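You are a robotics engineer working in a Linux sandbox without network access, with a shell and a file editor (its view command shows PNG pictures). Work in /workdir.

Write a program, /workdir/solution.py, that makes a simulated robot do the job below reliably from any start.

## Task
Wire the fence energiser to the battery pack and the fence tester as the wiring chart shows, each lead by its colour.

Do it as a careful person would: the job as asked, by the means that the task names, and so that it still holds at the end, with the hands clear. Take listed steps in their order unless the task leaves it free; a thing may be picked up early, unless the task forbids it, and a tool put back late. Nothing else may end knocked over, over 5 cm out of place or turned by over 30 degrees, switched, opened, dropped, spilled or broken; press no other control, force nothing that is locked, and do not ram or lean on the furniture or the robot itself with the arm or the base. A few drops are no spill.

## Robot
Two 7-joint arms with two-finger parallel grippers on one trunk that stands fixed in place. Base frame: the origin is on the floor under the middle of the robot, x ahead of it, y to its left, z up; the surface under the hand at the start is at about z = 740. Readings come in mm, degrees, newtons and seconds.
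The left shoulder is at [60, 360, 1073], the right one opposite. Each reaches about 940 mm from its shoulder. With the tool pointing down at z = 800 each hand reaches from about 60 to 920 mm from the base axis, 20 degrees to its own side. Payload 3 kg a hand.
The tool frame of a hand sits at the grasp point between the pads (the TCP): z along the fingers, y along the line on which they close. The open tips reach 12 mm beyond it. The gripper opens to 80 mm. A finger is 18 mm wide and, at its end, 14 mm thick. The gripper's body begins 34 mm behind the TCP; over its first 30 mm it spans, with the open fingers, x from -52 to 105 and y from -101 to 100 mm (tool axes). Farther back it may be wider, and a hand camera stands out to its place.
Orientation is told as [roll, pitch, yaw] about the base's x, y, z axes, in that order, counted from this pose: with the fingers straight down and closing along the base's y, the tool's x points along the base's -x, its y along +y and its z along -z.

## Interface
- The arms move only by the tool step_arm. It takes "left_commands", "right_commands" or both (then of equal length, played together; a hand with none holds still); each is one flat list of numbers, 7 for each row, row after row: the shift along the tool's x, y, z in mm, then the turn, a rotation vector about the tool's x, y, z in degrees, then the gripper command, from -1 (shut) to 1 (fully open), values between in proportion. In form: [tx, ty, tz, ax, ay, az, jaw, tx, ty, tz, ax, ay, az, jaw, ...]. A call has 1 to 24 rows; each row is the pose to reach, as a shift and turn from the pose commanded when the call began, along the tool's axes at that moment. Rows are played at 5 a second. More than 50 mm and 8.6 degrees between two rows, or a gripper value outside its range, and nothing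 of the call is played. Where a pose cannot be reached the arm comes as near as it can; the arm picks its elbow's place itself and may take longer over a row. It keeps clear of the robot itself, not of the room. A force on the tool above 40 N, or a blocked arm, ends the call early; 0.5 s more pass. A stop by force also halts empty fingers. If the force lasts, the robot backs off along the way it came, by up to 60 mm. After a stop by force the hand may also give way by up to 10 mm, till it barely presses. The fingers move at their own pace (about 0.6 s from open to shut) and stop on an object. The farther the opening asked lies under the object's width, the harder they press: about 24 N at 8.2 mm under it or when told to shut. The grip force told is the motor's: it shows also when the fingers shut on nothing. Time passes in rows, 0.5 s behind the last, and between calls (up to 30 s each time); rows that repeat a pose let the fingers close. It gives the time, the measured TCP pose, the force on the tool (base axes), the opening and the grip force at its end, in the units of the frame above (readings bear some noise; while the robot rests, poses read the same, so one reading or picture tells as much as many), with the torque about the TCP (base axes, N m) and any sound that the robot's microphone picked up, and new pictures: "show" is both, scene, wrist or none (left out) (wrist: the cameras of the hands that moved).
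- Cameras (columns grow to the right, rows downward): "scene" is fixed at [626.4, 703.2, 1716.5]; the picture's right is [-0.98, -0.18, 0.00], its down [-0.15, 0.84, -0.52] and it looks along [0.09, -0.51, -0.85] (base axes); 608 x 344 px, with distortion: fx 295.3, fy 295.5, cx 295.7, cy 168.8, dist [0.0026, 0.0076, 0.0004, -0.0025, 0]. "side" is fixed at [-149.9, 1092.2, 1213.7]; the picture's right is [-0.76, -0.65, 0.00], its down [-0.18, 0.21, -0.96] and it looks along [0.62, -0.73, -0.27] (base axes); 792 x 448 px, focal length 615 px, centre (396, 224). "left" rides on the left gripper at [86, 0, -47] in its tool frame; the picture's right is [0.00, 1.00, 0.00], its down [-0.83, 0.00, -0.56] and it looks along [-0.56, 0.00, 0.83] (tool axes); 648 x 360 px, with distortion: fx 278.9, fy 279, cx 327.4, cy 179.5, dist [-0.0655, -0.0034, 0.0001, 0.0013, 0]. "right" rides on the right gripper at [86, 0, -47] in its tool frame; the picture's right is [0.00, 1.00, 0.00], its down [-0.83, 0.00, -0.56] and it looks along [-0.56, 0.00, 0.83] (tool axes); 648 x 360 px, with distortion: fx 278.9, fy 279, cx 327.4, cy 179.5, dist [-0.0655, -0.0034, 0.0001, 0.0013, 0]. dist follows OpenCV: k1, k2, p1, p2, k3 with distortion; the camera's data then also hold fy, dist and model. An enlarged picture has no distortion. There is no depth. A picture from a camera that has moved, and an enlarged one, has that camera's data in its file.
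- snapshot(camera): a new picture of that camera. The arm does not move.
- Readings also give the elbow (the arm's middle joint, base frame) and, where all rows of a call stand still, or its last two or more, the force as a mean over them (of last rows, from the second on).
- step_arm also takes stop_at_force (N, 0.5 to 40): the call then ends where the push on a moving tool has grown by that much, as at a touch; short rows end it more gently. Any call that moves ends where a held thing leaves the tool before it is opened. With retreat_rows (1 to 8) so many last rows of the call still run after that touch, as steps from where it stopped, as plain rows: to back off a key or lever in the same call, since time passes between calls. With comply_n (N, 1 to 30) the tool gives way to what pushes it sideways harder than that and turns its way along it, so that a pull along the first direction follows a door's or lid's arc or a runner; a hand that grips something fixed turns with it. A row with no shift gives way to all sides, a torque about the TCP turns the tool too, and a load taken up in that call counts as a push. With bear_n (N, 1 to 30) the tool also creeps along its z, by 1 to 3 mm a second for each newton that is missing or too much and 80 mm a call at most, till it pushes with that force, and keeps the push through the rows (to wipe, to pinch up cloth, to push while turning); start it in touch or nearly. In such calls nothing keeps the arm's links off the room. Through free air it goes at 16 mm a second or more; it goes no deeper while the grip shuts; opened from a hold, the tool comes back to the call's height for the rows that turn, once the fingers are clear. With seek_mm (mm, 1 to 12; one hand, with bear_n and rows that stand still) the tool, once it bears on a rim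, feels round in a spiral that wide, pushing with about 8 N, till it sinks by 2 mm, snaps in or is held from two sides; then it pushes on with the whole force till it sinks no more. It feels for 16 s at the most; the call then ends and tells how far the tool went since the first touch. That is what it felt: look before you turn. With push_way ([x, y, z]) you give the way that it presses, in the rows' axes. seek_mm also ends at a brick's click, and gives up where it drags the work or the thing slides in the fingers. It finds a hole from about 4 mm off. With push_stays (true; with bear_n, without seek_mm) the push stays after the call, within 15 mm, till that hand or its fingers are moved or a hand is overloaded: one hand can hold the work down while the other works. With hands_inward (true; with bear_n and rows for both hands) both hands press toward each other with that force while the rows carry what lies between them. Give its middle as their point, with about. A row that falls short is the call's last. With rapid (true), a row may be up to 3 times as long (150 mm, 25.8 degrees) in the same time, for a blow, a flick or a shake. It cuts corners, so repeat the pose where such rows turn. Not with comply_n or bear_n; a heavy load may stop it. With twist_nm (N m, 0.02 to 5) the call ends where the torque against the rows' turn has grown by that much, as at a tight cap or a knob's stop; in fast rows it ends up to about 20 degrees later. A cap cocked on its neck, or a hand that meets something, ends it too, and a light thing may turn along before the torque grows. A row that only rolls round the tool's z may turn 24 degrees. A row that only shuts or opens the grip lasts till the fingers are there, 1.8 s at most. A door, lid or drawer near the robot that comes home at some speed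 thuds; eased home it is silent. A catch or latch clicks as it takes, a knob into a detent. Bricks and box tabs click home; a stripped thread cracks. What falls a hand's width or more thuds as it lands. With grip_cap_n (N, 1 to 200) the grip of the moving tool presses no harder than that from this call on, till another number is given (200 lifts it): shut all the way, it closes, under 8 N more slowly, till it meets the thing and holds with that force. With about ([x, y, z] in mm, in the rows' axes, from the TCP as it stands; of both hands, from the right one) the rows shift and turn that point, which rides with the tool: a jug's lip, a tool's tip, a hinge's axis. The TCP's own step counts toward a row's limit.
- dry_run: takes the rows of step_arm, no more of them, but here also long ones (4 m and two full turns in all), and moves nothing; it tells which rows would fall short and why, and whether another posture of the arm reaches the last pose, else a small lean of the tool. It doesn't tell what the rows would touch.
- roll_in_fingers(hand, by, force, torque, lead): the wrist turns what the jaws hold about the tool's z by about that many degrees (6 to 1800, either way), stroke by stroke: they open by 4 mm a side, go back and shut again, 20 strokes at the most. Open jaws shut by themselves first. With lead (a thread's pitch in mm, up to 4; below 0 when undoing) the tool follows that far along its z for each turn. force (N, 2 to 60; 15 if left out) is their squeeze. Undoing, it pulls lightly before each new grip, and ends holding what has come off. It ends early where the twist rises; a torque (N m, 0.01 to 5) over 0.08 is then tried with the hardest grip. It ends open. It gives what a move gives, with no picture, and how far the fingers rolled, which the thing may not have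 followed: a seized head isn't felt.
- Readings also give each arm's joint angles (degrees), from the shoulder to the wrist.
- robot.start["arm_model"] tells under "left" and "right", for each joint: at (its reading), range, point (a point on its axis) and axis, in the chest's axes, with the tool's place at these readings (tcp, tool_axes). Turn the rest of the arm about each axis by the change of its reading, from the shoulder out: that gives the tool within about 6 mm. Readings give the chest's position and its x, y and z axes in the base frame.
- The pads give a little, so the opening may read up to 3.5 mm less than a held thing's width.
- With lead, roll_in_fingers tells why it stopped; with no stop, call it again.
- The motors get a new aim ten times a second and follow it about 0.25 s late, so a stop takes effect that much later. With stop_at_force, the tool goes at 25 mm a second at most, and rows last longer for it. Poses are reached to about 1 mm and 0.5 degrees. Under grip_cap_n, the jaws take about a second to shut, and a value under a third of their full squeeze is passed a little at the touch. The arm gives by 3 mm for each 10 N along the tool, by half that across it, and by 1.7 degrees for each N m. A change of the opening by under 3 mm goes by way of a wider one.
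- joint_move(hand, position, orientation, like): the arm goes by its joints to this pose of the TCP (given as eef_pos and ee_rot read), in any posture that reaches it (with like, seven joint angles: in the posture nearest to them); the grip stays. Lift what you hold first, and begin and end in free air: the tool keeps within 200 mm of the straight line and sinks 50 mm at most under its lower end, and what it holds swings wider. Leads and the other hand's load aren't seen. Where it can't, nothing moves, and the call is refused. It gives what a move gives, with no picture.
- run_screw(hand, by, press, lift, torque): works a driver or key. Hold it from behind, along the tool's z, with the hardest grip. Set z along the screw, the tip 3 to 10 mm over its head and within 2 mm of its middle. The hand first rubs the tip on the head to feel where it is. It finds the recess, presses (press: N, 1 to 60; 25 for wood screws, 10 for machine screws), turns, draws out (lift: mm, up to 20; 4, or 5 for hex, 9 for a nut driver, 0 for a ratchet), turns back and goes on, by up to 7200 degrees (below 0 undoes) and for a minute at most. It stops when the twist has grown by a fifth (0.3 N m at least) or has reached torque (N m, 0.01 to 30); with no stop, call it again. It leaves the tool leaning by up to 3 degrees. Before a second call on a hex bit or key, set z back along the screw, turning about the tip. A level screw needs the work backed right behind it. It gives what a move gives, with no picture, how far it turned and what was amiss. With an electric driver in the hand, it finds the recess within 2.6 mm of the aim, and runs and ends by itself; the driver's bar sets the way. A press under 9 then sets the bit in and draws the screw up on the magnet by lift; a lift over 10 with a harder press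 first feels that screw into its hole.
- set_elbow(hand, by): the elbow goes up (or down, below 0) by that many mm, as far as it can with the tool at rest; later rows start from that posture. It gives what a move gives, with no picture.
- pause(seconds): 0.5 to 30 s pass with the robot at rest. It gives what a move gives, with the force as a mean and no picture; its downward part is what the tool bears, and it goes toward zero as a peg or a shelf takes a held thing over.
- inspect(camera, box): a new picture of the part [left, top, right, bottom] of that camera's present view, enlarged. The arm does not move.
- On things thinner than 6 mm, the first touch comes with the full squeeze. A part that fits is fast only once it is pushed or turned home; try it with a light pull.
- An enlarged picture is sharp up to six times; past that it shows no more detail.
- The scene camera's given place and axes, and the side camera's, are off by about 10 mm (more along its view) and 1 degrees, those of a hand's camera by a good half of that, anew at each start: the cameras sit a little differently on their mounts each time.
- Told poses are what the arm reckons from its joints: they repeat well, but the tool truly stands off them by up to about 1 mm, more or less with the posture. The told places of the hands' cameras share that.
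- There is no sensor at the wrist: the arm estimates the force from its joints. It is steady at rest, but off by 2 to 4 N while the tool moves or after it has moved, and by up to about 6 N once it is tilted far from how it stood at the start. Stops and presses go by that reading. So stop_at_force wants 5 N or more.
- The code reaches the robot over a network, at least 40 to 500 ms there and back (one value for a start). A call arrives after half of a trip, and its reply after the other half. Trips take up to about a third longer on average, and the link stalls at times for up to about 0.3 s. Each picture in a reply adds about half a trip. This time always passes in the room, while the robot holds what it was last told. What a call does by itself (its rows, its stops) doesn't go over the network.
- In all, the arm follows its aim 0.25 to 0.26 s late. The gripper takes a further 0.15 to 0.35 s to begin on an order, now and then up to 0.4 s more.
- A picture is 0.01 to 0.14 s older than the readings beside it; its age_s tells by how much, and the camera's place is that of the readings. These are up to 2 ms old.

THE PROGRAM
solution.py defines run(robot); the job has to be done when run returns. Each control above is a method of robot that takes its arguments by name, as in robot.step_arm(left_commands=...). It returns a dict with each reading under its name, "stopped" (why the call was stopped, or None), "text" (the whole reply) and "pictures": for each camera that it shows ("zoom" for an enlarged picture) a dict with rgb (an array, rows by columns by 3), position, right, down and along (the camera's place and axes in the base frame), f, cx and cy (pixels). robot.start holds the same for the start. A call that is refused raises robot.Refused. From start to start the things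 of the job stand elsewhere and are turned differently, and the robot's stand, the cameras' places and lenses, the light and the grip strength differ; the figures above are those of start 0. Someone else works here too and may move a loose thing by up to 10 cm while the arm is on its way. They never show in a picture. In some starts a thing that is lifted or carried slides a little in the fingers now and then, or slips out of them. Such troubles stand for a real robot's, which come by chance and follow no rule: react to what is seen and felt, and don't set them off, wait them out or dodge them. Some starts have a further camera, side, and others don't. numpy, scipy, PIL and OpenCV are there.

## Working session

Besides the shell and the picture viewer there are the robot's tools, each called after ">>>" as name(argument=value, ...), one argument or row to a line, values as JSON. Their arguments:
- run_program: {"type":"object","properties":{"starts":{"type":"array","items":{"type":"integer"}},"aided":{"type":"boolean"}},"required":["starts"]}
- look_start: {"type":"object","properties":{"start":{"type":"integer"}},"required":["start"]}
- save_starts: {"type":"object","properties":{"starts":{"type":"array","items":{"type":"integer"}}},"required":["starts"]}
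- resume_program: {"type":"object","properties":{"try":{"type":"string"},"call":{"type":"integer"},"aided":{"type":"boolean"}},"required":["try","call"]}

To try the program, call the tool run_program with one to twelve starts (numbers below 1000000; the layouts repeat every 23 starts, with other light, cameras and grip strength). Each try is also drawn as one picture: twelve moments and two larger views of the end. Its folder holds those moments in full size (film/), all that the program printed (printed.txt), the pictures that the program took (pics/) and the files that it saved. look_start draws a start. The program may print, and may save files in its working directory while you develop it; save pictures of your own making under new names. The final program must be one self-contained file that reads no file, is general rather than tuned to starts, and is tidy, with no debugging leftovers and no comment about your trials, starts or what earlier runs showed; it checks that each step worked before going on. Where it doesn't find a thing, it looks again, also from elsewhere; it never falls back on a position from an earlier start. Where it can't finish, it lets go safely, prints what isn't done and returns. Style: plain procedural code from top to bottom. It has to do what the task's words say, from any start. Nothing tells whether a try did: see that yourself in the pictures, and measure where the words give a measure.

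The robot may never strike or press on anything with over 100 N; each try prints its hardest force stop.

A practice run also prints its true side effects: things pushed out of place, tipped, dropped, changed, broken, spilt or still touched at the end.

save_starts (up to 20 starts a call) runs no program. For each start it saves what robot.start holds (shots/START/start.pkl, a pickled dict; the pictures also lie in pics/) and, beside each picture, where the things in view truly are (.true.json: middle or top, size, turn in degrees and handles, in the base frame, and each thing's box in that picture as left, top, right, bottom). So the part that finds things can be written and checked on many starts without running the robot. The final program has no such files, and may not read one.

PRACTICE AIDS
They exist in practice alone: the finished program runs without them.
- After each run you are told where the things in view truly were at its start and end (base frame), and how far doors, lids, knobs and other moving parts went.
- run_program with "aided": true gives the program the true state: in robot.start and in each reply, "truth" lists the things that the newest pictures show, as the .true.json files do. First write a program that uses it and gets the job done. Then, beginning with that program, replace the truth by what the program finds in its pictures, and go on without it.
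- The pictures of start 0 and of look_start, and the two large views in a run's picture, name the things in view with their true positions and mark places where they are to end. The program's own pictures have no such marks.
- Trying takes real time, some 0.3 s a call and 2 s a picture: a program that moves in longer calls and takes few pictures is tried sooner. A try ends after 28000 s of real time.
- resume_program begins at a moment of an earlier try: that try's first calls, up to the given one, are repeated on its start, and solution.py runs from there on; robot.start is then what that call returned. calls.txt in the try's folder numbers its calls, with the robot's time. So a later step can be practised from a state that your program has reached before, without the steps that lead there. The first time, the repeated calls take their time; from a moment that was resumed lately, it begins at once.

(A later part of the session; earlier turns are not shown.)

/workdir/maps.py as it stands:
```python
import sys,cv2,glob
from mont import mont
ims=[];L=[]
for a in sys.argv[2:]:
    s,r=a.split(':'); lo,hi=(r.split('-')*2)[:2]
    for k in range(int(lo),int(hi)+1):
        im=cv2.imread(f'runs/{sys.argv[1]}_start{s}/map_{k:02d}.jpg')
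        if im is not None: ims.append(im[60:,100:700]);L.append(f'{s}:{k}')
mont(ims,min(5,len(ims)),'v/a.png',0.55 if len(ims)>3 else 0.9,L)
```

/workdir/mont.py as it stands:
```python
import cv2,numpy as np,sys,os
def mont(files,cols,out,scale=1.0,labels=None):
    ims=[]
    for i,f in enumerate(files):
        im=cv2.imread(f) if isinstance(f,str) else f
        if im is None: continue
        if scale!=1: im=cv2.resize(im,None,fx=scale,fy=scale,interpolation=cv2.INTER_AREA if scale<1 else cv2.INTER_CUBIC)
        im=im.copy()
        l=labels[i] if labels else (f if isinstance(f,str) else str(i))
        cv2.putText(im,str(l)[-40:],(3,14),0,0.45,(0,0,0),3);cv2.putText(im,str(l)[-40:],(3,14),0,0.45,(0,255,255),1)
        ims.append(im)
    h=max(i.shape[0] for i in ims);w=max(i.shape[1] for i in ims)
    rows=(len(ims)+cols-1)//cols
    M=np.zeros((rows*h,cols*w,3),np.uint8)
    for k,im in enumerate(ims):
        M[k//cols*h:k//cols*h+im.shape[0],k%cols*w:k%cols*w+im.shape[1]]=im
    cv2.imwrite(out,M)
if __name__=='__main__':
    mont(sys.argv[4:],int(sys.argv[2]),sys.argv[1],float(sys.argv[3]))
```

```bash
cd /workdir && grep -v "^      #\|  gap\|  unit" runs/012_start123/log.txt | cut -c1-200 | head -70; echo; grep -B3 -m2 PLUGFAIL runs/012_start124/log.txt | cut -c1-200;  grep -B3 -m1 PLUGFAIL runs/012_start130/log.txt | cut -c1-200; python maps.py 012 123:1-20
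```

```text
  24.4 calib left True [ 1.6  1.5 -0.8 -0.7 -0.3 -0.3]
  42.5 calib right True [ 3.9 -3.9  4.8 -0.2 -0.  -0.1]
  42.5 bearings True [739.  102.5 740. ] 554.9740450902561
  61.4 MAP 1 left red [752.  379.2] 8 0.84 | red [742.  446.6] 8 0.76 | black [920.9 498.8] 25 0.67 | black [892.2 561. ] 28 0.67
predicted {'middle': array([674. , 382.5, 745.5]), 'yaw': -0.0740179583135614}
  61.4 TUG red [562.3 370.6 752.7 126.3   0. ] -> [485.  400.6 766.7 126.3   0. ]
 104.4 MAP 2 left red [673.3 372.1] -4 0.85 | red [670.2 437.9] -4 0.83 | black [920.5 498.9] 26 0.69 | black [892.7 560.2] 25 0.68
 104.4 PICK red [666.3 372.6 755.9  -4.   35. ] skew 0.0
 119.4   picked [666.7 372.7 755.9  -4.   35.    0. ]
 125.7   held [25.5 -0.4] [(array([12.4,  0.5, -5.8]), -89.0, 106)]
 133.2   press False 2.6
 135.8   press True -12.0
 135.8 PLUGGED ('energiser', 'PLUS')
 152.9 MAP 3 left red [667.2 425.4] 52 0.87 | black [920.8 499.4] 26 0.68 | black [892.  560.9] 27 0.69
 152.9 PICK red [662.9 419.9 755.9  28.   35. ] skew -24.0
 167.9   picked [663.3 420.  755.9  28.   35.    0. ]
 174.8   held [25.5 -0.6] [(array([13.2,  0. , -6.3]), -87.0, 107)]
 181.8   press False 2.9
 184.3   press True -5.3
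 184.3 PLUGGED ('battery', 'PLUS')
 202.6 MAP 4 left black [920.9 498.8] 25 0.68 | black [892.2 560. ] 25 0.64
 202.6 PICK black [914.6 495.8 755.9   1.   35. ] skew -24.0
 218.0   picked [914.3 495.  755.9   0.   35.    0. ]
 229.1   held [26.5 -0.9] [(array([14.8, -0.1, -6. ]), -91.0, 105)]
 236.9   press False 4.1
 239.3   press True -2.0
 239.3 PLUGGED ('energiser', 'MINUS')
 259.0 MAP 5 left black [696.9 356.8] 44 0.82
 273.9   buried black 4.0
 273.9 MAP 6 left black [696.6 356.7] 44 0.80
 289.3 MAP 7 left black [695.6 356.2] 45 0.79
 304.7 MAP 8 left black [697.9 357.2] 44 0.60
 330.7 MAP 9 right green [ 883.9 -174.1] -35 0.88 | green [ 845.3 -230.2] -36 0.87 | orange [ 721.1 -271.8] 11 0.82
predicted {'middle': array([ 683.9, -211.1,  745.5]), 'yaw': -2.085570541617699}
 330.7 TUG green [ 680.1 -159.6  754.6 -124.1  -15. ] -> [ 505.  -309.6  768.6 -124.1  -15. ]
 376.7   buried orange 16.0
 376.7 MAP 10 right green [ 685.7 -196.6] 18 0.78 | green [ 657.9 -276.4] 14 0.76 | orange [ 707.6 -206.6] 11 0.81 | orange [ 721.7 -271.7] 11 0.84
predicted {'middle': array([ 690. , -360.1,  776. ]), 'yaw': np.float64(0.0)}
 376.7 TUG green [ 685.7 -196.6  756.    18.     0. ] -> [ 690.  -360.1  776.     0.     0. ]
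 393.1   TUGFAIL
 407.7   buried orange 17.0
 407.7 MAP 11 right green [ 684.6 -196. ] 19 0.78 | green [ 658.1 -276.2] 16 0.76 | orange [ 706.4 -206. ] 11 0.80 | orange [ 720.4 -271.8] 12 0.84
predicted {'middle': array([ 657.9, -204.4,  745.5]), 'yaw': 1.654201797302676}
 407.7 TUG green [ 566.  -262.   752.7   29.     0. ] -> [ 525.  -232.   766.7   29.     0. ]
 445.6   buried orange 6.0
 445.6 MAP 12 right green [ 654.6 -199.2] -10 0.79 | green [ 659.1 -272. ] -4 0.78 | orange [ 707.7 -205.8] 11 0.85 | orange [ 721.1 -272. ] 11 0.83
predicted {'middle': array([ 690., -360.,  776.]), 'yaw': np.float64(0.0)}
 445.6 TUG green [ 654.6 -199.2  756.   -10.     0. ] -> [ 690. -360.  776.    0.    0.]
 486.2   buried orange 15.0
 486.2 MAP 13 right green [ 655.3 -275.4] 4 0.82 | green [ 690.2 -359.9] -40 0.83 | orange [ 710.6 -209.5] 18 0.84 | orange [ 721.4 -272.6] 14 0.83
predicted {'middle': array([ 630. , -399.9,  776. ]), 'yaw': np.float64(0.0)}
 486.2 TUG green [ 655.3 -275.4  756.     4.     0. ] -> [ 630.  -399.9  776.     0.     0. ]
 525.5 MAP 14 right orange [ 710.7 -209.1] 19 0.84 | orange [ 722.2 -271.5] 13 0.83 | green [ 672.6 -383.1] 21 0.82 | green [ 627.3 -411.2] -14 0.67
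 525.5 PICK orange [ 704.  -211.4  755.9   19.    35. ] skew 0.0
 541.5   picked [ 705.4 -210.9  755.9   19.    35.     0. ]
 549.4   held [25.5 -0.3] [(array([14.1, -0.4, -6.2]), -92.0, 106)]
 556.9   press False 3.0
 559.3   press True -6.6
 559.3 PLUGGED ('energiser', 'FENCE')
 576.3 MAP 15 right orange [ 703.5 -239.1] -52 0.83 | green [ 672.6 -382.9] 22 0.81 | green [ 627.6 -411.2] -13 0.67
predicted {'middle': array([ 690. , -259.9,  777.9]), 'yaw': np.float64(0.0)}
 576.3 TUG orange [ 703.5 -239.1  757.9  -52.   -15. ] -> [ 690.  -259.9  777.9    0.   -15. ]
 596.0   TUGFAIL
 611.2 MAP 16 right orange [ 701.2 -240.4] -53 0.84 | green [ 672.8 -382.7] 22 0.81 | green [ 627.6 -410.9] -12 0.69
predicted {'middle': array([ 690. , -219.8,  775.6]), 'yaw': np.float64(0.0)}
 611.2 TUG orange [ 666.9 -195.   755.6  -28.9   30. ] -> [ 633.  -219.8  775.6   24.1   30. ]
 654.2 MAP 17 right orange [ 684.5 -214.8] -31 0.82 | green [ 672.9 -383. ] 21 0.83 | green [ 627.2 -410.8] -13 0.67
 654.2 PICK orange [ 678.5 -211.2  755.9  -31.    35. ] skew 0.0
 669.0   picked [ 677.7 -210.9  755.9  -30.    35.     0. ]
 676.6   held [23.5 -1. ] [(array([11.8,  0. , -5.8]), -88.0, 107)]

      #233 r [681.4, 25.5, 815.8] [0.1, 51.1, -179.8] F [-4.3, 0.3, 1.7] w 11.5 q [-5, 58, 47, 99, -124, 51, -64]   
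 503.3   held [25.5  0.1] [(array([11.6, -0.5, -5.8]), -92.0, 106)]
 503.3   unit energiser [747.6 100. ] 0.0 0.52
 503.3 PLUGFAIL ('energiser', 'FENCE')
--
      #272 r [682.0, 25.1, 815.9] [0.2, 51.2, -179.9] F [-5.0, -0.9, 1.2] w 11.9 q [-5, 58, 47, 99, -124, 51, -64]   
 588.7   held [24.5  0.5] [(array([10. , -0.1, -5.9]), -91.0, 106)]
 588.7   unit energiser [747.6 100. ] 0.0 0.53
 588.7 PLUGFAIL ('energiser', 'FENCE')
      #194 r [679.9, 75.5, 816.5] [0.5, 50.9, -179.5] F [2.0, -3.5, -2.5] w 11.8 q [4, 59, 42, 92, -118, 50, -66]   
 482.7   held [23.5  1.4] [(array([12.1,  0.5, -6.5]), -88.0, 106)]
 482.7   unit energiser [745.9 151.4] 0.0 0.53
 482.7 PLUGFAIL ('energiser', 'FENCE')
```

View /workdir/v/a.png

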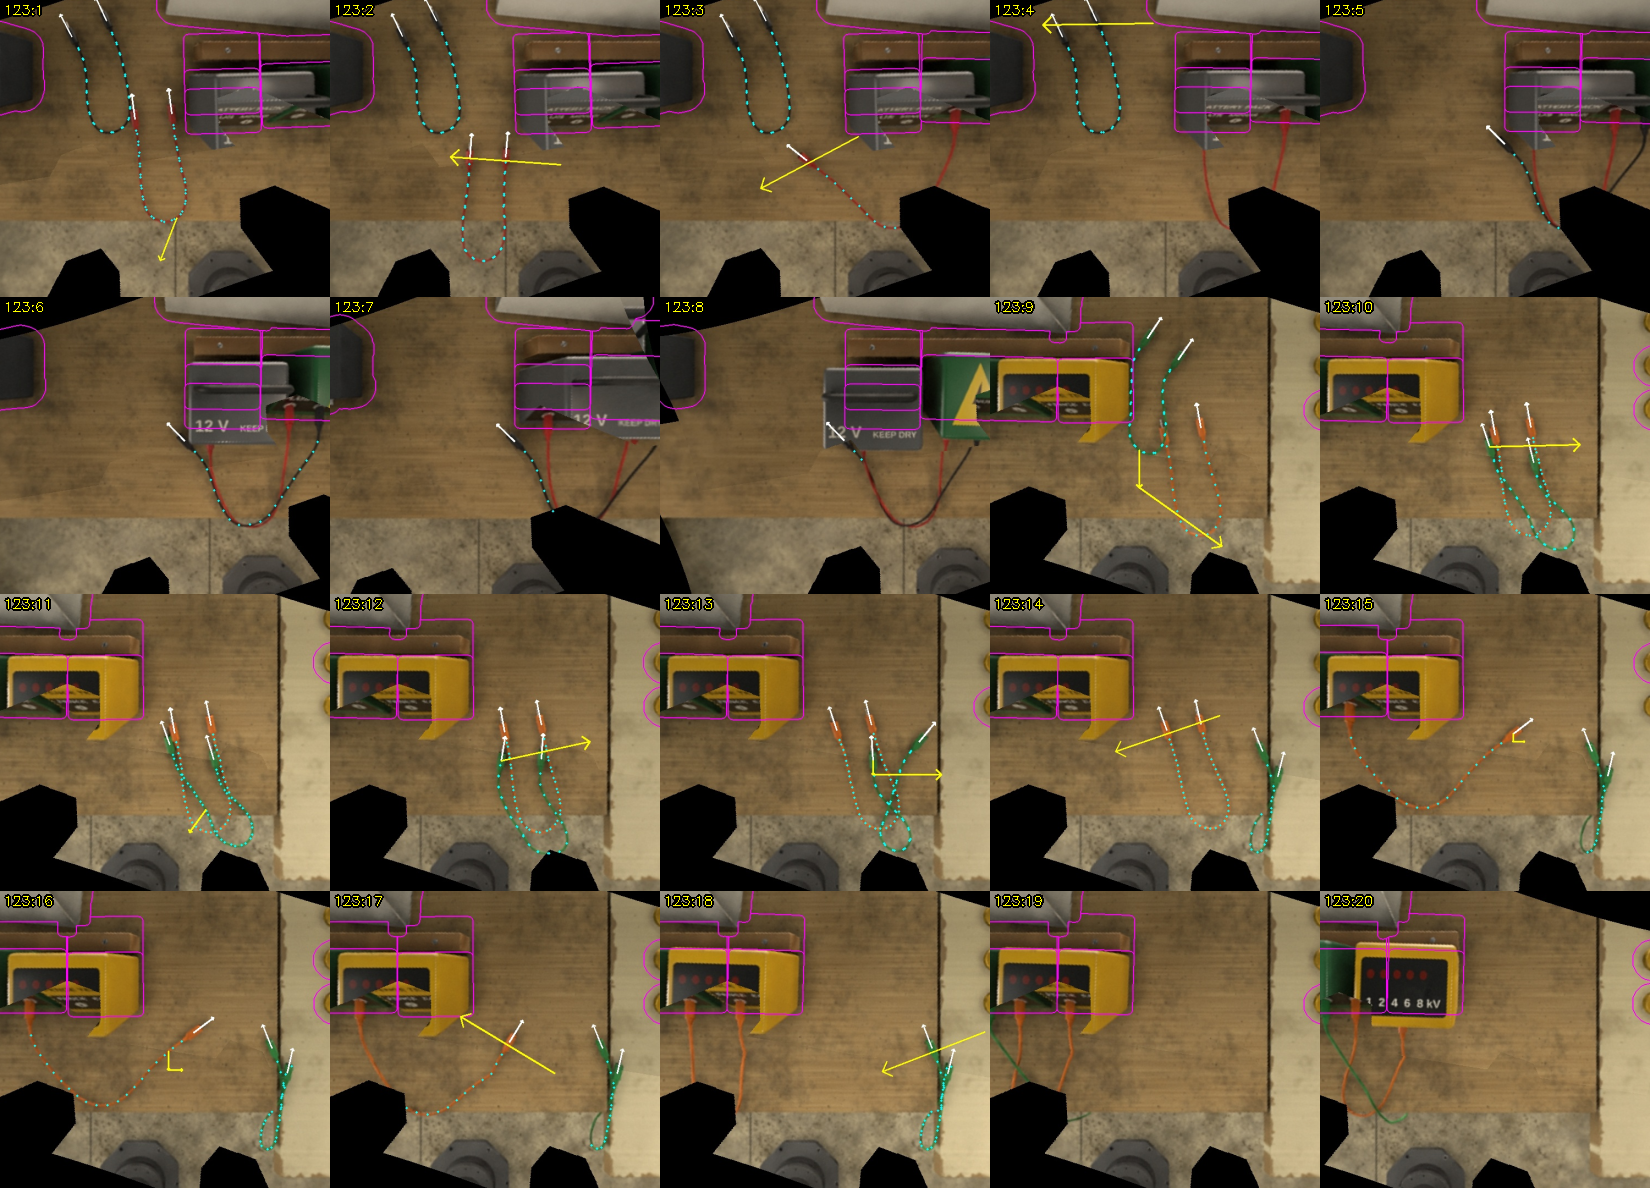

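```bash
cd /workdir && grep "MAP\|TUG\|PICK" runs/012_start129/log.txt | cut -c1-170 | head -64; python maps.py 012 129:1-24; cp v/a.png v/b.png; grep "MAP\|TUG\|PICK" runs/012_start131/log.txt | cut -c1-170 | tail -22|head -16;  python maps.py 012 131:6-13 122:1-7 125:1-8
```

```text
  54.9 MAP 1 left red [859.8 501.1] -14 0.86 | red [876.4 567. ] -14 0.86 | black [784.7 570.2] -15 0.69 | black [798.5 637.3] -12 0.79
  54.9 TUG red [691.1 548.6 752.7 135.6   0. ] -> [485.8 548.6 766.7 135.6   0. ]
  96.0 MAP 2 left black [781.1 569.7] -13 0.75 | black [799.7 637.4] -12 0.78 | red [654.1 510.4] -6 0.84 | red [683.2 591.6] -4 0.69
  96.0 PICK black [774.2 571.3 755.9 -13.   35. ] skew 0.0
 145.0 MAP 3 left red [654.  508.2] -11 0.60 | red [673.4 519.2] -21 0.60
 145.0 TUG red [654.  508.2 756.  -11.    0. ] -> [660.8 620.5 776.    0.    0. ]
 158.3   TUGFAIL
 173.2 MAP 4 left 
 187.0 MAP 5 left red [675.1 516. ] -21 0.67
 187.0 TUG red [675.1 516.  756.  -21.    0. ] -> [660.8 620.8 776.    0.    0. ]
 200.1   TUGFAIL
 215.4 MAP 6 left 
 229.3 MAP 7 left red [675.9 517.3] -20 0.67
 229.3 TUG red [605.8 548.5 752.7 -32.6   0. ] -> [584.2 625.7 772.7 -12.6   0. ]
 265.1 MAP 8 left red [653.4 502.7] -11 0.79 | red [650.3 591.9] -29 0.81
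 265.1 TUG red [617.3 510.5 752.7 -14.    0. ] -> [623.8 681.5 772.7  -3.    0. ]
 302.2 MAP 9 left black [693.7 532.7] 64 0.78 | red [648.8 593.3] -42 0.84 | red [659.2 678.2] 10 0.80
 302.2 PICK red [643.6 597.9 755.9 -18.   35. ] skew 24.0
 351.0 MAP 10 left red [574.4 411.1] 104 0.74 | black [693.5 533.5] 66 0.80
 351.0 TUG red [574.4 411.1 756.  104.    0. ] -> [630.8 543.1 776.    0.    0. ]
 396.8 MAP 11 left red [630.8 509.1] 75 0.81 | black [693.9 532.4] 64 0.78
 396.8 TUG red [630.8 509.1 757.9  75.  -15. ] -> [645.8 563.5 777.9   0.  -15. ]
 439.4 MAP 12 left red [651.1 520.7] 68 0.84 | black [694.  533.3] 66 0.80
 439.4 TUG red [651.1 520.7 757.9  68.  -15. ] -> [630.8 543.3 777.9   0.  -15. ]
 481.1 MAP 13 left red [657.3 491.4] 53 0.81 | black [693.1 532.5] 66 0.83
 494.8 MAP 14 left red [656.8 492.4] 55 0.79 | black [692.9 532.4] 68 0.65
 494.8 TUG black [692.9 532.4 756.   68.    0. ] -> [630.8 503.2 776.    0.    0. ]
 544.6 MAP 15 right green [688.5 -66.9] -3 0.81 | green [ 685.8 -133.1] 0 0.78 | orange [ 872.2 -108. ] -24 0.83 | orange [ 843.9 -169.3] -24 0.85
 544.6 PICK green [681.5 -66.6 755.9  -3.   35. ] skew 0.0
 588.1 MAP 16 right green [658.5 -35.9] -44 0.87 | orange [ 871.4 -107.7] -24 0.83 | orange [ 843.9 -169.6] -24 0.85
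 588.1 PICK green [653.4 -31.1 755.9 -44.   35. ] skew 0.0
 630.8 MAP 17 right orange [ 871.6 -107.7] -23 0.82 | orange [ 844.2 -169.6] -24 0.85
 630.8 TUG orange [ 680.7 -168.3  752.7 -107.     0. ] -> [ 545.8 -318.3  766.7 -107.     0. ]
 669.9 MAP 18 right orange [ 691.9 -166.4] 19 0.84 | orange [ 676.4 -248.1] 12 0.73
 669.9 PICK orange [ 685.3 -168.7  755.9   19.    35. ] skew 0.0
 715.3 MAP 19 right orange [ 660.7 -169.3] -100 0.65
 715.3 TUG orange [ 666.3 -132.7  752.7  -84.5    0. ] -> [653.8 -99.9 772.7  15.5   0. ]
 758.7 MAP 20 right orange [ 681.7 -112. ] -53 0.83
 758.7 PICK orange [ 677.5 -106.4  755.9  -29.    35. ] skew 24.0
 812.4 MAP 21 left red [608.6 457.1] 45 0.80 | black [636.4 505.2] 40 0.78
 812.4 TUG red [608.6 457.1 757.9  45.   15. ] -> [660.8 563.5 777.9   0.   15. ]
 851.0 MAP 22 left red [665.6 495.1] 53 0.74 | black [710.7 555.8] 58 0.82
 851.0 TUG black [690.1 525.1 754.6  56.7 -15. ] -> [608.9 484.1 774.6  -1.3 -15. ]
 893.3 MAP 23 left red [587.1 451.5] 68 0.81 | black [656.9 491.7] 24 0.74
 893.3 TUG red [587.1 451.5 756.   68.    0. ] -> [660.8 563.2 776.    0.    0. ]
 942.2 MAP 24 left red [678.1 454.6] 40 0.83 | black [642.7 470.1] -30 0.81
 942.2 TUG red [623.7 355.  755.6  65.   30. ] -> [585.8 325.  769.6  65.   30. ]
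 975.2 MAP 25 left red [650.3 417.4] 35 0.84 | black [643.3 458.5] -13 0.78
 975.2 PICK red [644.6 413.4 755.9  35.   35. ] skew 0.0
1018.2 MAP 26 left black [643.5 455.8] -29 0.82
1018.2 PICK black [637.4 459.2 755.9 -29.   35. ] skew 0.0
 222.1 MAP 5 left black [673.2 536. ] -24 0.69 | black [657.8 608.6] -28 0.72
 222.1 PICK black [666.8 538.9 755.9 -24.   35. ] skew 0.0
 270.9 MAP 6 left black [640.2 358.9] 53 0.81
 270.9 PICK black [636.  353.3 755.9  53.   35. ] skew 0.0
 326.6 MAP 7 right orange [ 814.4 -246. ] -11 0.84 | orange [ 801.3 -313.2] -12 0.81 | green [ 877.7 -179.3] 27 0.86 | green [ 909.2 -239.7] 27 0.87
 326.6 TUG orange [ 617.7 -243.   752.7  -98.3    0. ] -> [ 486.7 -363.   766.7  -98.3    0. ]
 366.4 MAP 8 right green [ 800.8 -201.3] 28 0.88 | green [ 864.8 -252.1] 20 0.87 | orange [ 672.6 -275.3] 21 0.76 | orange [ 662.5 -348.7] 25 0.72
 366.4 TUG green [ 768.  -218.5  755.6   25.2   30. ] -> [ 654.7 -199.9  775.6   -2.8   30. ]
 404.0 MAP 9 right green [ 685.1 -170.2] 51 0.84 | green [ 849.4 -254.7] 16 0.86 | orange [ 673.3 -274.4] 23 0.83 | orange [ 662.6 -350.4] 23 0.71
 404.0 PICK green [ 680.7 -175.7  755.9   27.    35. ] skew -24.0
 448.1 MAP 10 right green [ 774.2 -197.9] -46 0.87 | orange [ 665.  -256.9] 28 0.83 | orange [ 661.2 -350. ] 24 0.73
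 448.1 PICK orange [ 658.8 -260.2  755.9   28.    35. ] skew 0.0
 494.7 MAP 11 right green [ 774.5 -198.2] -46 0.87 | orange [ 653.9 -276. ] -73 0.78
 494.7 PICK orange [ 651.9 -269.3  755.9  -73.    35. ] skew 0.0
 543.3 MAP 12 right green [ 774.5 -197.8] -46 0.87
 556.1 MAP 13 right green [ 773.8 -198.4] -48 0.85
```

View /workdir/v/b.png

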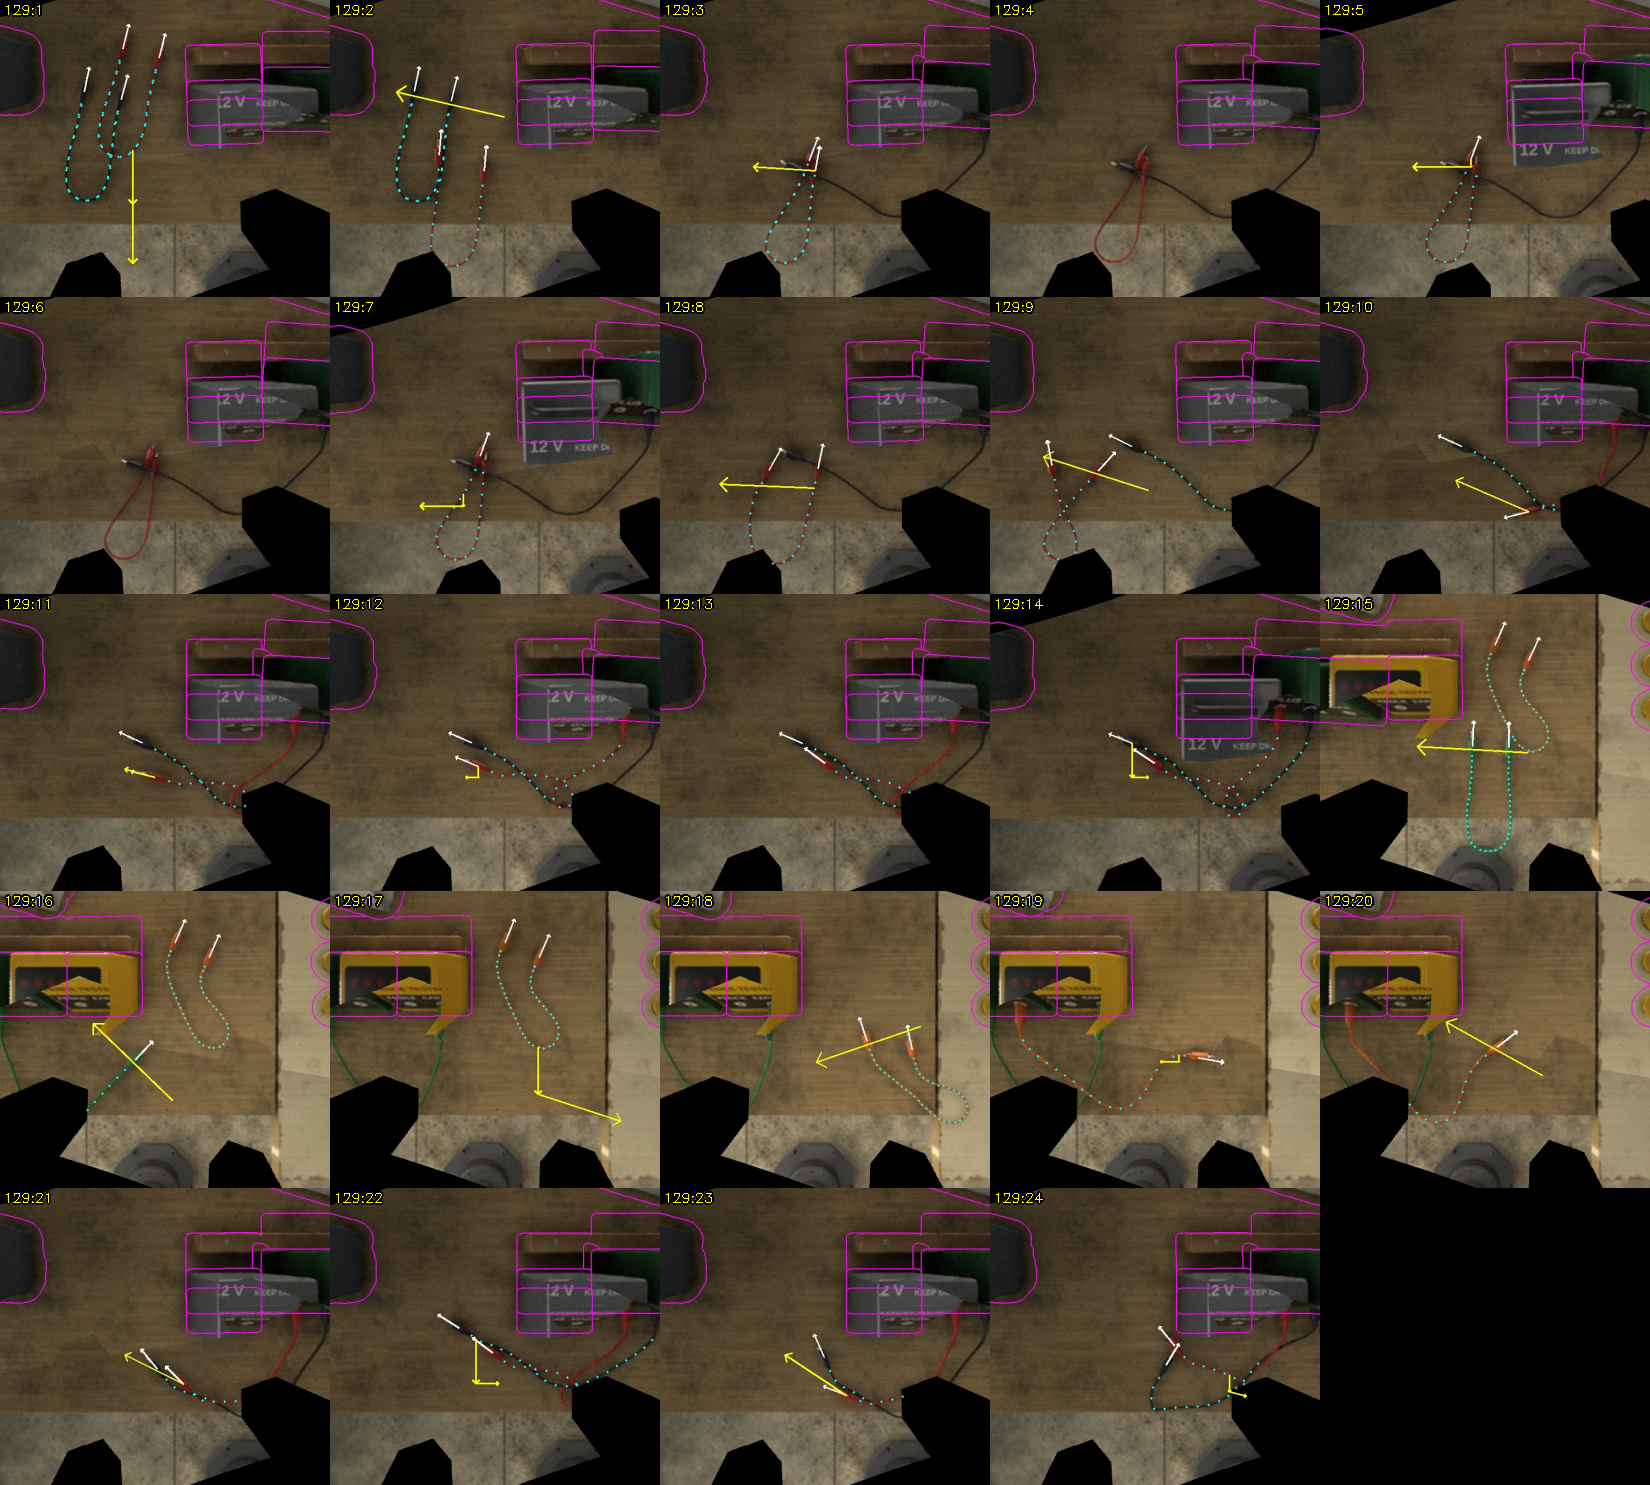

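View /workdir/v/a.png

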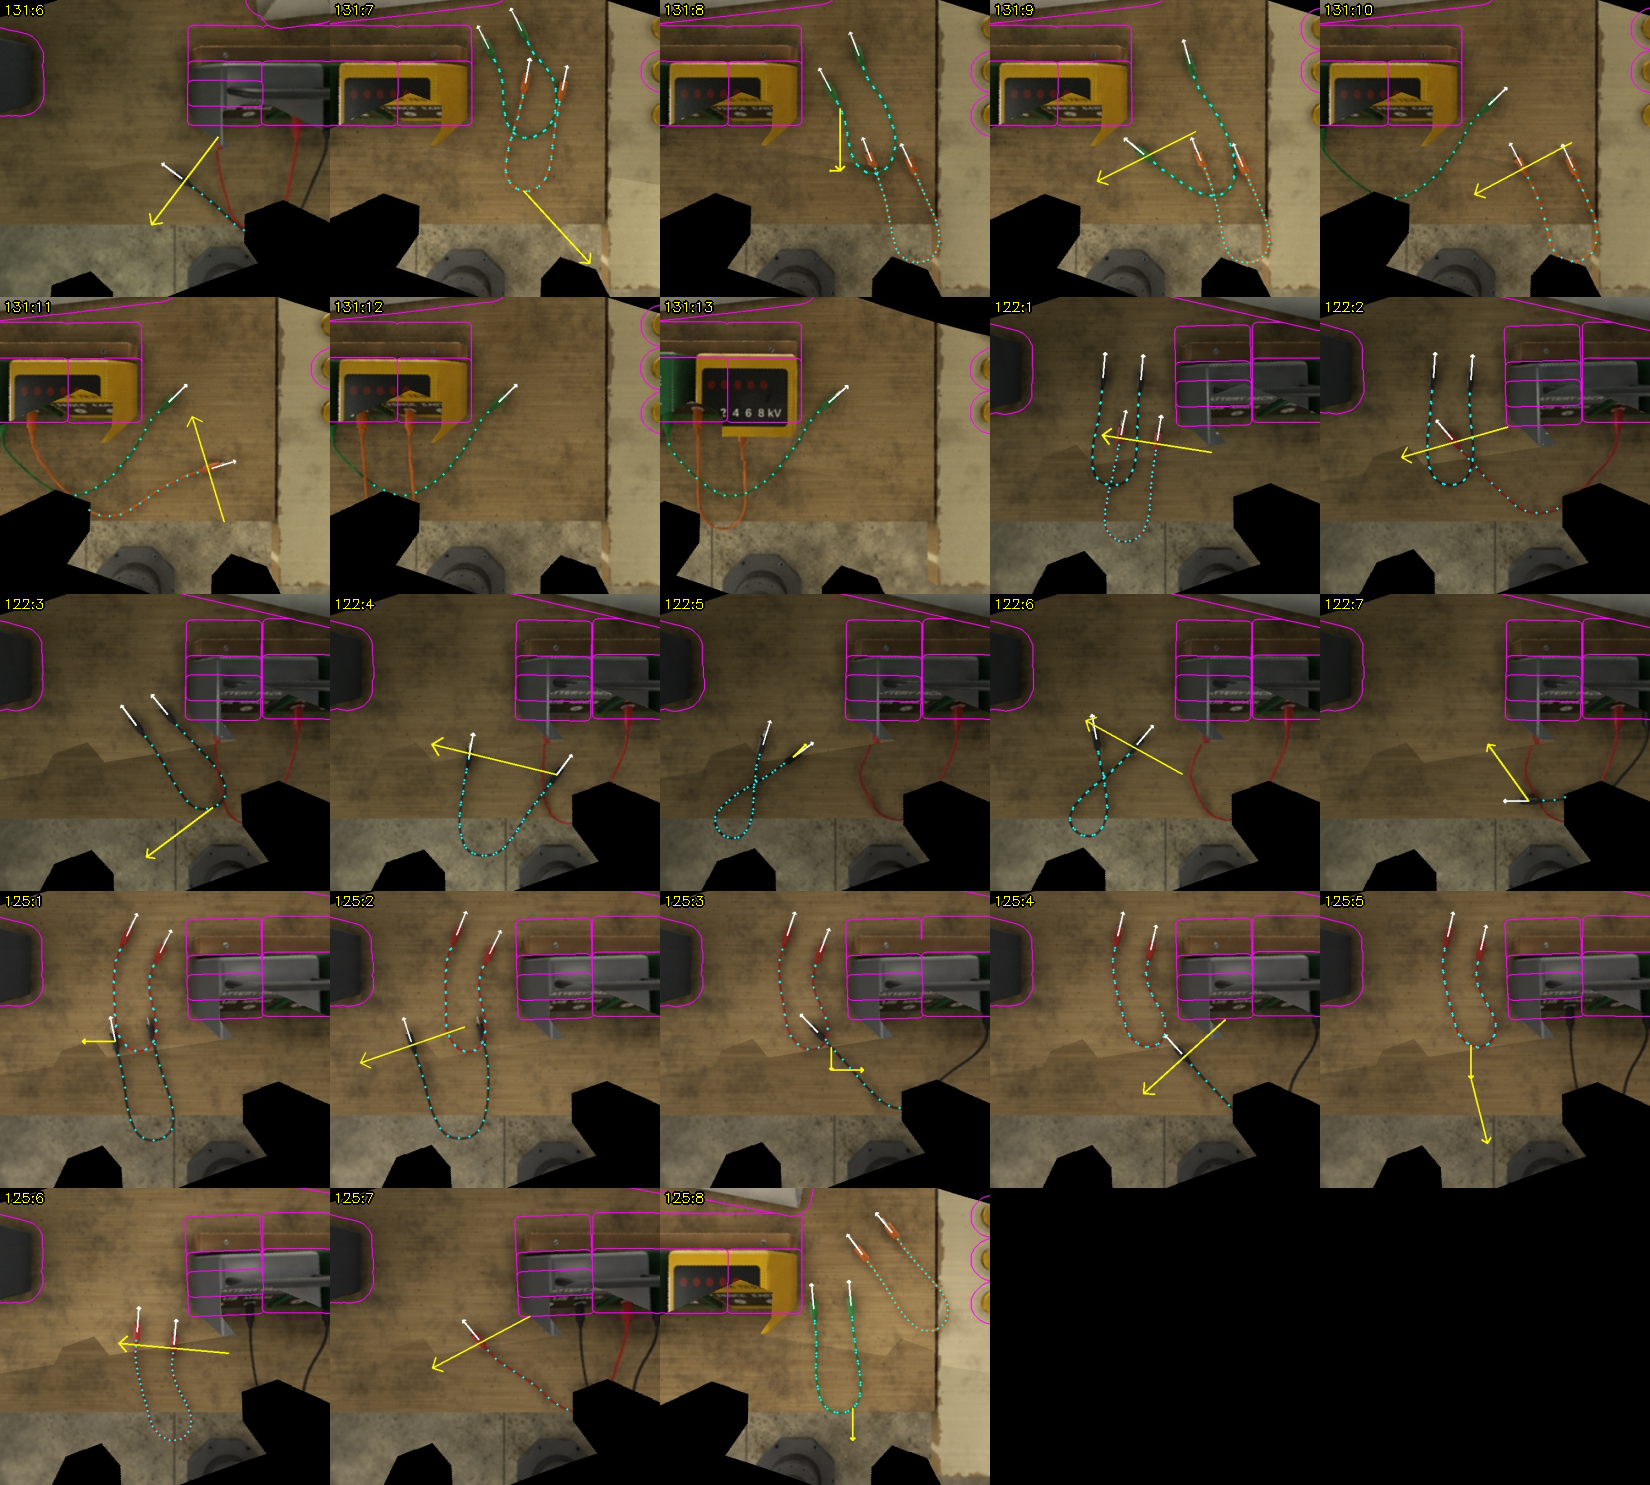

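```bash
cd /workdir && grep -B16 -A30 "GAP ('energiser', 'EARTH') 6.6" runs/012_start117/log.txt | cut -c1-180 | grep -v "  gap"; grep -B2 -A2 "limit at 40" runs/012_start129/log.txt | cut -c1-190;  python maps.py 012 117:6-10
```

```text
      #134 r [664.8, 72.5, 815.9] [0.2, 50.9, 179.9] F [2.2, 1.3, 0.6] w 11.9 q [5, 56, 40, 95, -117, 50, -62]   
 327.4   held [23.5 -1.3] [(array([11.2, -0.5, -5.9]), -93.0, 110)]
 327.4   unit energiser [745.9  99.1] -0.4 0.73
      #136 r [700.6, 74.4, 789.2] [-0.3, 35.2, 179.5] F [0.5, -0.7, 1.2] w 11.9 q [3, 66, 44, 81, -98, 45, -87]   
      #137 r [710.6, 75.7, 789.2] [-0.2, 34.6, 179.3] F [-16.4, -6.1, 3.6] w 11.9 q [3, 67, 44, 78, -96, 46, -89]   
 334.9   press False 11.6
      #138 r [716.4, 81.7, 790.5] [-3.8, 34.6, 177.7] F [-6.4, 0.6, -4.0] w 11.9 q [4, 67, 42, 77, -94, 41, -89]   [5.8, 6.1, 1.3]
 351.8   press False 5.9
      #139 r [728.5, 82.3, 784.6] [-3.7, 34.6, 177.8] F [-14.3, 0.2, -6.8] w 12.2 q [5, 69, 42, 73, -93, 41, -91]   
 354.2   press False -6.2
 354.2 PLUGGED ('energiser', 'EARTH')
      #140 r [728.2, 82.3, 784.6] [-3.7, 34.7, 177.8] F [1.8, 0.4, 2.1] w 24.1 q [5, 69, 42, 73, -93, 41, -91]   
      #141 r [725.7, 79.3, 835.7] [-4.1, 35.1, 177.1] F [0.3, 1.0, 0.9] w 24.1 q [3, 63, 43, 78, -90, 42, -91]   
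      #142 r [608.8, -23.0, 850.2] [0.6, 55.0, -179.4] F [0.0, -0.9, 2.2] w 80.0 q [-5, 38, 42, 119, -125, 49, -48]   
 360.3   unit energiser [745.9  98.5] 0.0 0.76
 360.3   unit tester [731.5 -88.4] 1.9 0.92
 360.3   GAP ('energiser', 'EARTH') 6.6
      #144 r [595.4, -192.5, 990.7] [0.0, 35.1, 160.1] F [0.8, -0.7, 2.6] w 80.0 q [-27, 2, 46, 135, -60, 25, -90]   
      #146 r [594.6, -192.8, 989.7] [0.0, 35.1, 160.1] F [0.6, 0.4, 0.9] w 80.0 q [-48, 4, 67, 135, -63, 27, -88]   
      #147 r [784.3, -222.9, 954.5] [-0.1, 32.0, 159.7] F [0.9, 1.0, 1.6] w 80.0 q [-28, 43, 50, 97, -76, 45, -100]   
 371.5   buried orange 8.0
 371.5 MAP 7 right green [722.7  88.4] 37 0.75 | green [ 684.7 -263.3] -66 0.80 | orange [ 784.7 -205.8] 20 0.84 | orange [ 811.7 -269.8] 24 0.85
predicted {'middle': array([677.9,  70.9, 745.5]), 'yaw': 0.39316152855275277}
 371.5 TUG green [ 590.1  -55.3  752.7 -114.3    0. ] -> [ 485.8   34.7  766.7 -114.3    0. ]
      #150 r [589.9, -55.8, 890.2] [-0.3, 0.0, 65.7] F [1.2, 0.1, 1.5] w 36.0 q [-19, 38, 53, 111, -40, 50, -10]   
      #151 r [590.1, -55.1, 798.1] [-0.3, 0.0, 65.8] F [-0.3, 0.0, 2.2] w 36.0 q [-12, 47, 44, 109, -48, 43, -5]   
      #153 r [588.8, -54.7, 752.9] [-0.3, 0.0, 65.8] F [1.2, 0.8, 2.2] w 20.0 q [-9, 51, 40, 107, -51, 40, -3]   
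      #154 r [588.8, -54.7, 753.0] [-0.3, 0.0, 65.8] F [1.0, 0.9, 2.3] w 2.9 q [-9, 51, 40, 107, -51, 40, -3]   
      #155 r [485.6, 34.5, 766.8] [-0.3, 0.0, 65.8] F [1.4, 0.7, 1.3] w 2.9 q [0, 47, 42, 114, -53, 39, 11]   
      #156 r [485.2, 34.3, 757.4] [-0.3, 0.0, 65.8] F [0.3, -0.4, 3.0] w 2.9 q [0, 48, 41, 114, -54, 38, 11]   
      #157 r [485.8, 34.6, 757.5] [-0.3, 0.0, 65.8] F [0.0, 0.3, 3.1] w 23.8 q [0, 48, 41, 114, -53, 38, 11]   
      #158 r [486.1, 34.8, 802.5] [-0.3, 0.0, 65.8] F [0.8, 0.0, 2.5] w 23.8 q [-4, 44, 47, 116, -50, 41, 9]   
      #159 r [609.6, -23.0, 849.9] [0.0, 55.0, 180.0] F [1.4, 0.3, 1.2] w 80.0 q [-5, 39, 43, 119, -125, 49, -48]   
 402.2   unit energiser [745.9  98.4] 0.0 0.76
 402.2   unit tester [731.5 -88.3] 1.9 0.91
      #161 r [594.4, -192.5, 989.6] [-0.1, 35.2, 160.2] F [-0.3, 0.7, 0.7] w 80.0 q [-31, 2, 49, 135, -61, 25, -89]   
      #163 r [594.7, -192.5, 990.0] [0.0, 35.2, 160.2] F [0.5, 0.1, 0.1] w 80.0 q [-48, 4, 67, 135, -63, 27, -88]   
      #164 r [784.2, -222.4, 954.2] [0.1, 32.0, 159.8] F [2.5, 0.5, 0.8] w 80.0 q [-28, 43, 50, 97, -76, 45, -100]   
 412.8   buried orange 11.0
 412.8 MAP 8 right green [667.1  66.3] -15 0.78 | green [ 621.9 -141. ] -51 0.85 | orange [ 728.7 -157.9] -27 0.80 | orange [ 783.8 -254.5] -19 0.86
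 412.8 PICK green [660.3  68.1 755.9 -15.   35. ] skew 0.0
      #167 r [660.3, 68.6, 889.7] [-0.1, 35.1, 164.8] F [1.2, -0.1, 1.9] w 36.0 q [2, 51, 48, 92, -85, 58, -76]   
      #168 r [660.7, 68.3, 801.3] [-0.1, 35.1, 164.8] F [-0.2, -0.3, 1.3] w 36.0 q [6, 59, 43, 88, -92, 55, -71]   
      #170 r [661.0, 67.3, 756.4] [0.0, 35.1, 163.8] F [1.2, -0.6, 1.1] w 23.8 q [8, 64, 40, 85, -94, 54, -68]   
      #171 r [660.9, 67.5, 755.5] [0.0, 35.1, 163.8] F [1.3, 0.0, 0.0] w 11.9 q [8, 64, 40, 85, -94, 54, -68]   
 427.9   picked [660.6  67.3 755.9 -16.   35.    0. ]
      #172 r [664.7, 72.3, 816.0] [0.2, 30.0, -180.0] F [0.9, 0.7, 1.9] w 11.9 q [0, 60, 46, 90, -90, 47, -89]   
      #53 l [708.9, 228.0, 789.7] [0.4, 34.7, 179.3] F [-12.8, -1.7, 3.5] w 11.8 q [28, 44, -18, 118, -12, -15, -149]   
 125.1   press False 6.2
      #54 l [720.5, 230.4, 790.0] [-0.4, 34.7, 179.4] F [0.5, 5.2, 2.8] w 12.0 q [28, 45, -19, 116, -12, -13, -148] STOP stopped in row 8 (left hand): the force on the tool passed its limit 
 127.5   press True -5.4
 127.5 PLUGGED ('energiser', 'MINUS')
--
      #151 l [714.6, 281.1, 789.2] [-0.1, 34.9, 177.1] F [-9.1, -2.8, 1.3] w 12.0 q [17, 43, -15, 118, -21, -17, -150]   
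 331.4   press False 3.9
      #152 l [720.1, 279.5, 790.4] [-1.2, 36.0, 179.4] F [-0.6, -0.1, 2.8] w 12.0 q [23, 44, -20, 118, -17, -17, -148] STOP stopped in row 8 (left hand): the force on the tool passed its lim
 334.0   press True -1.6
 334.0 PLUGGED ('energiser', 'PLUS')
```

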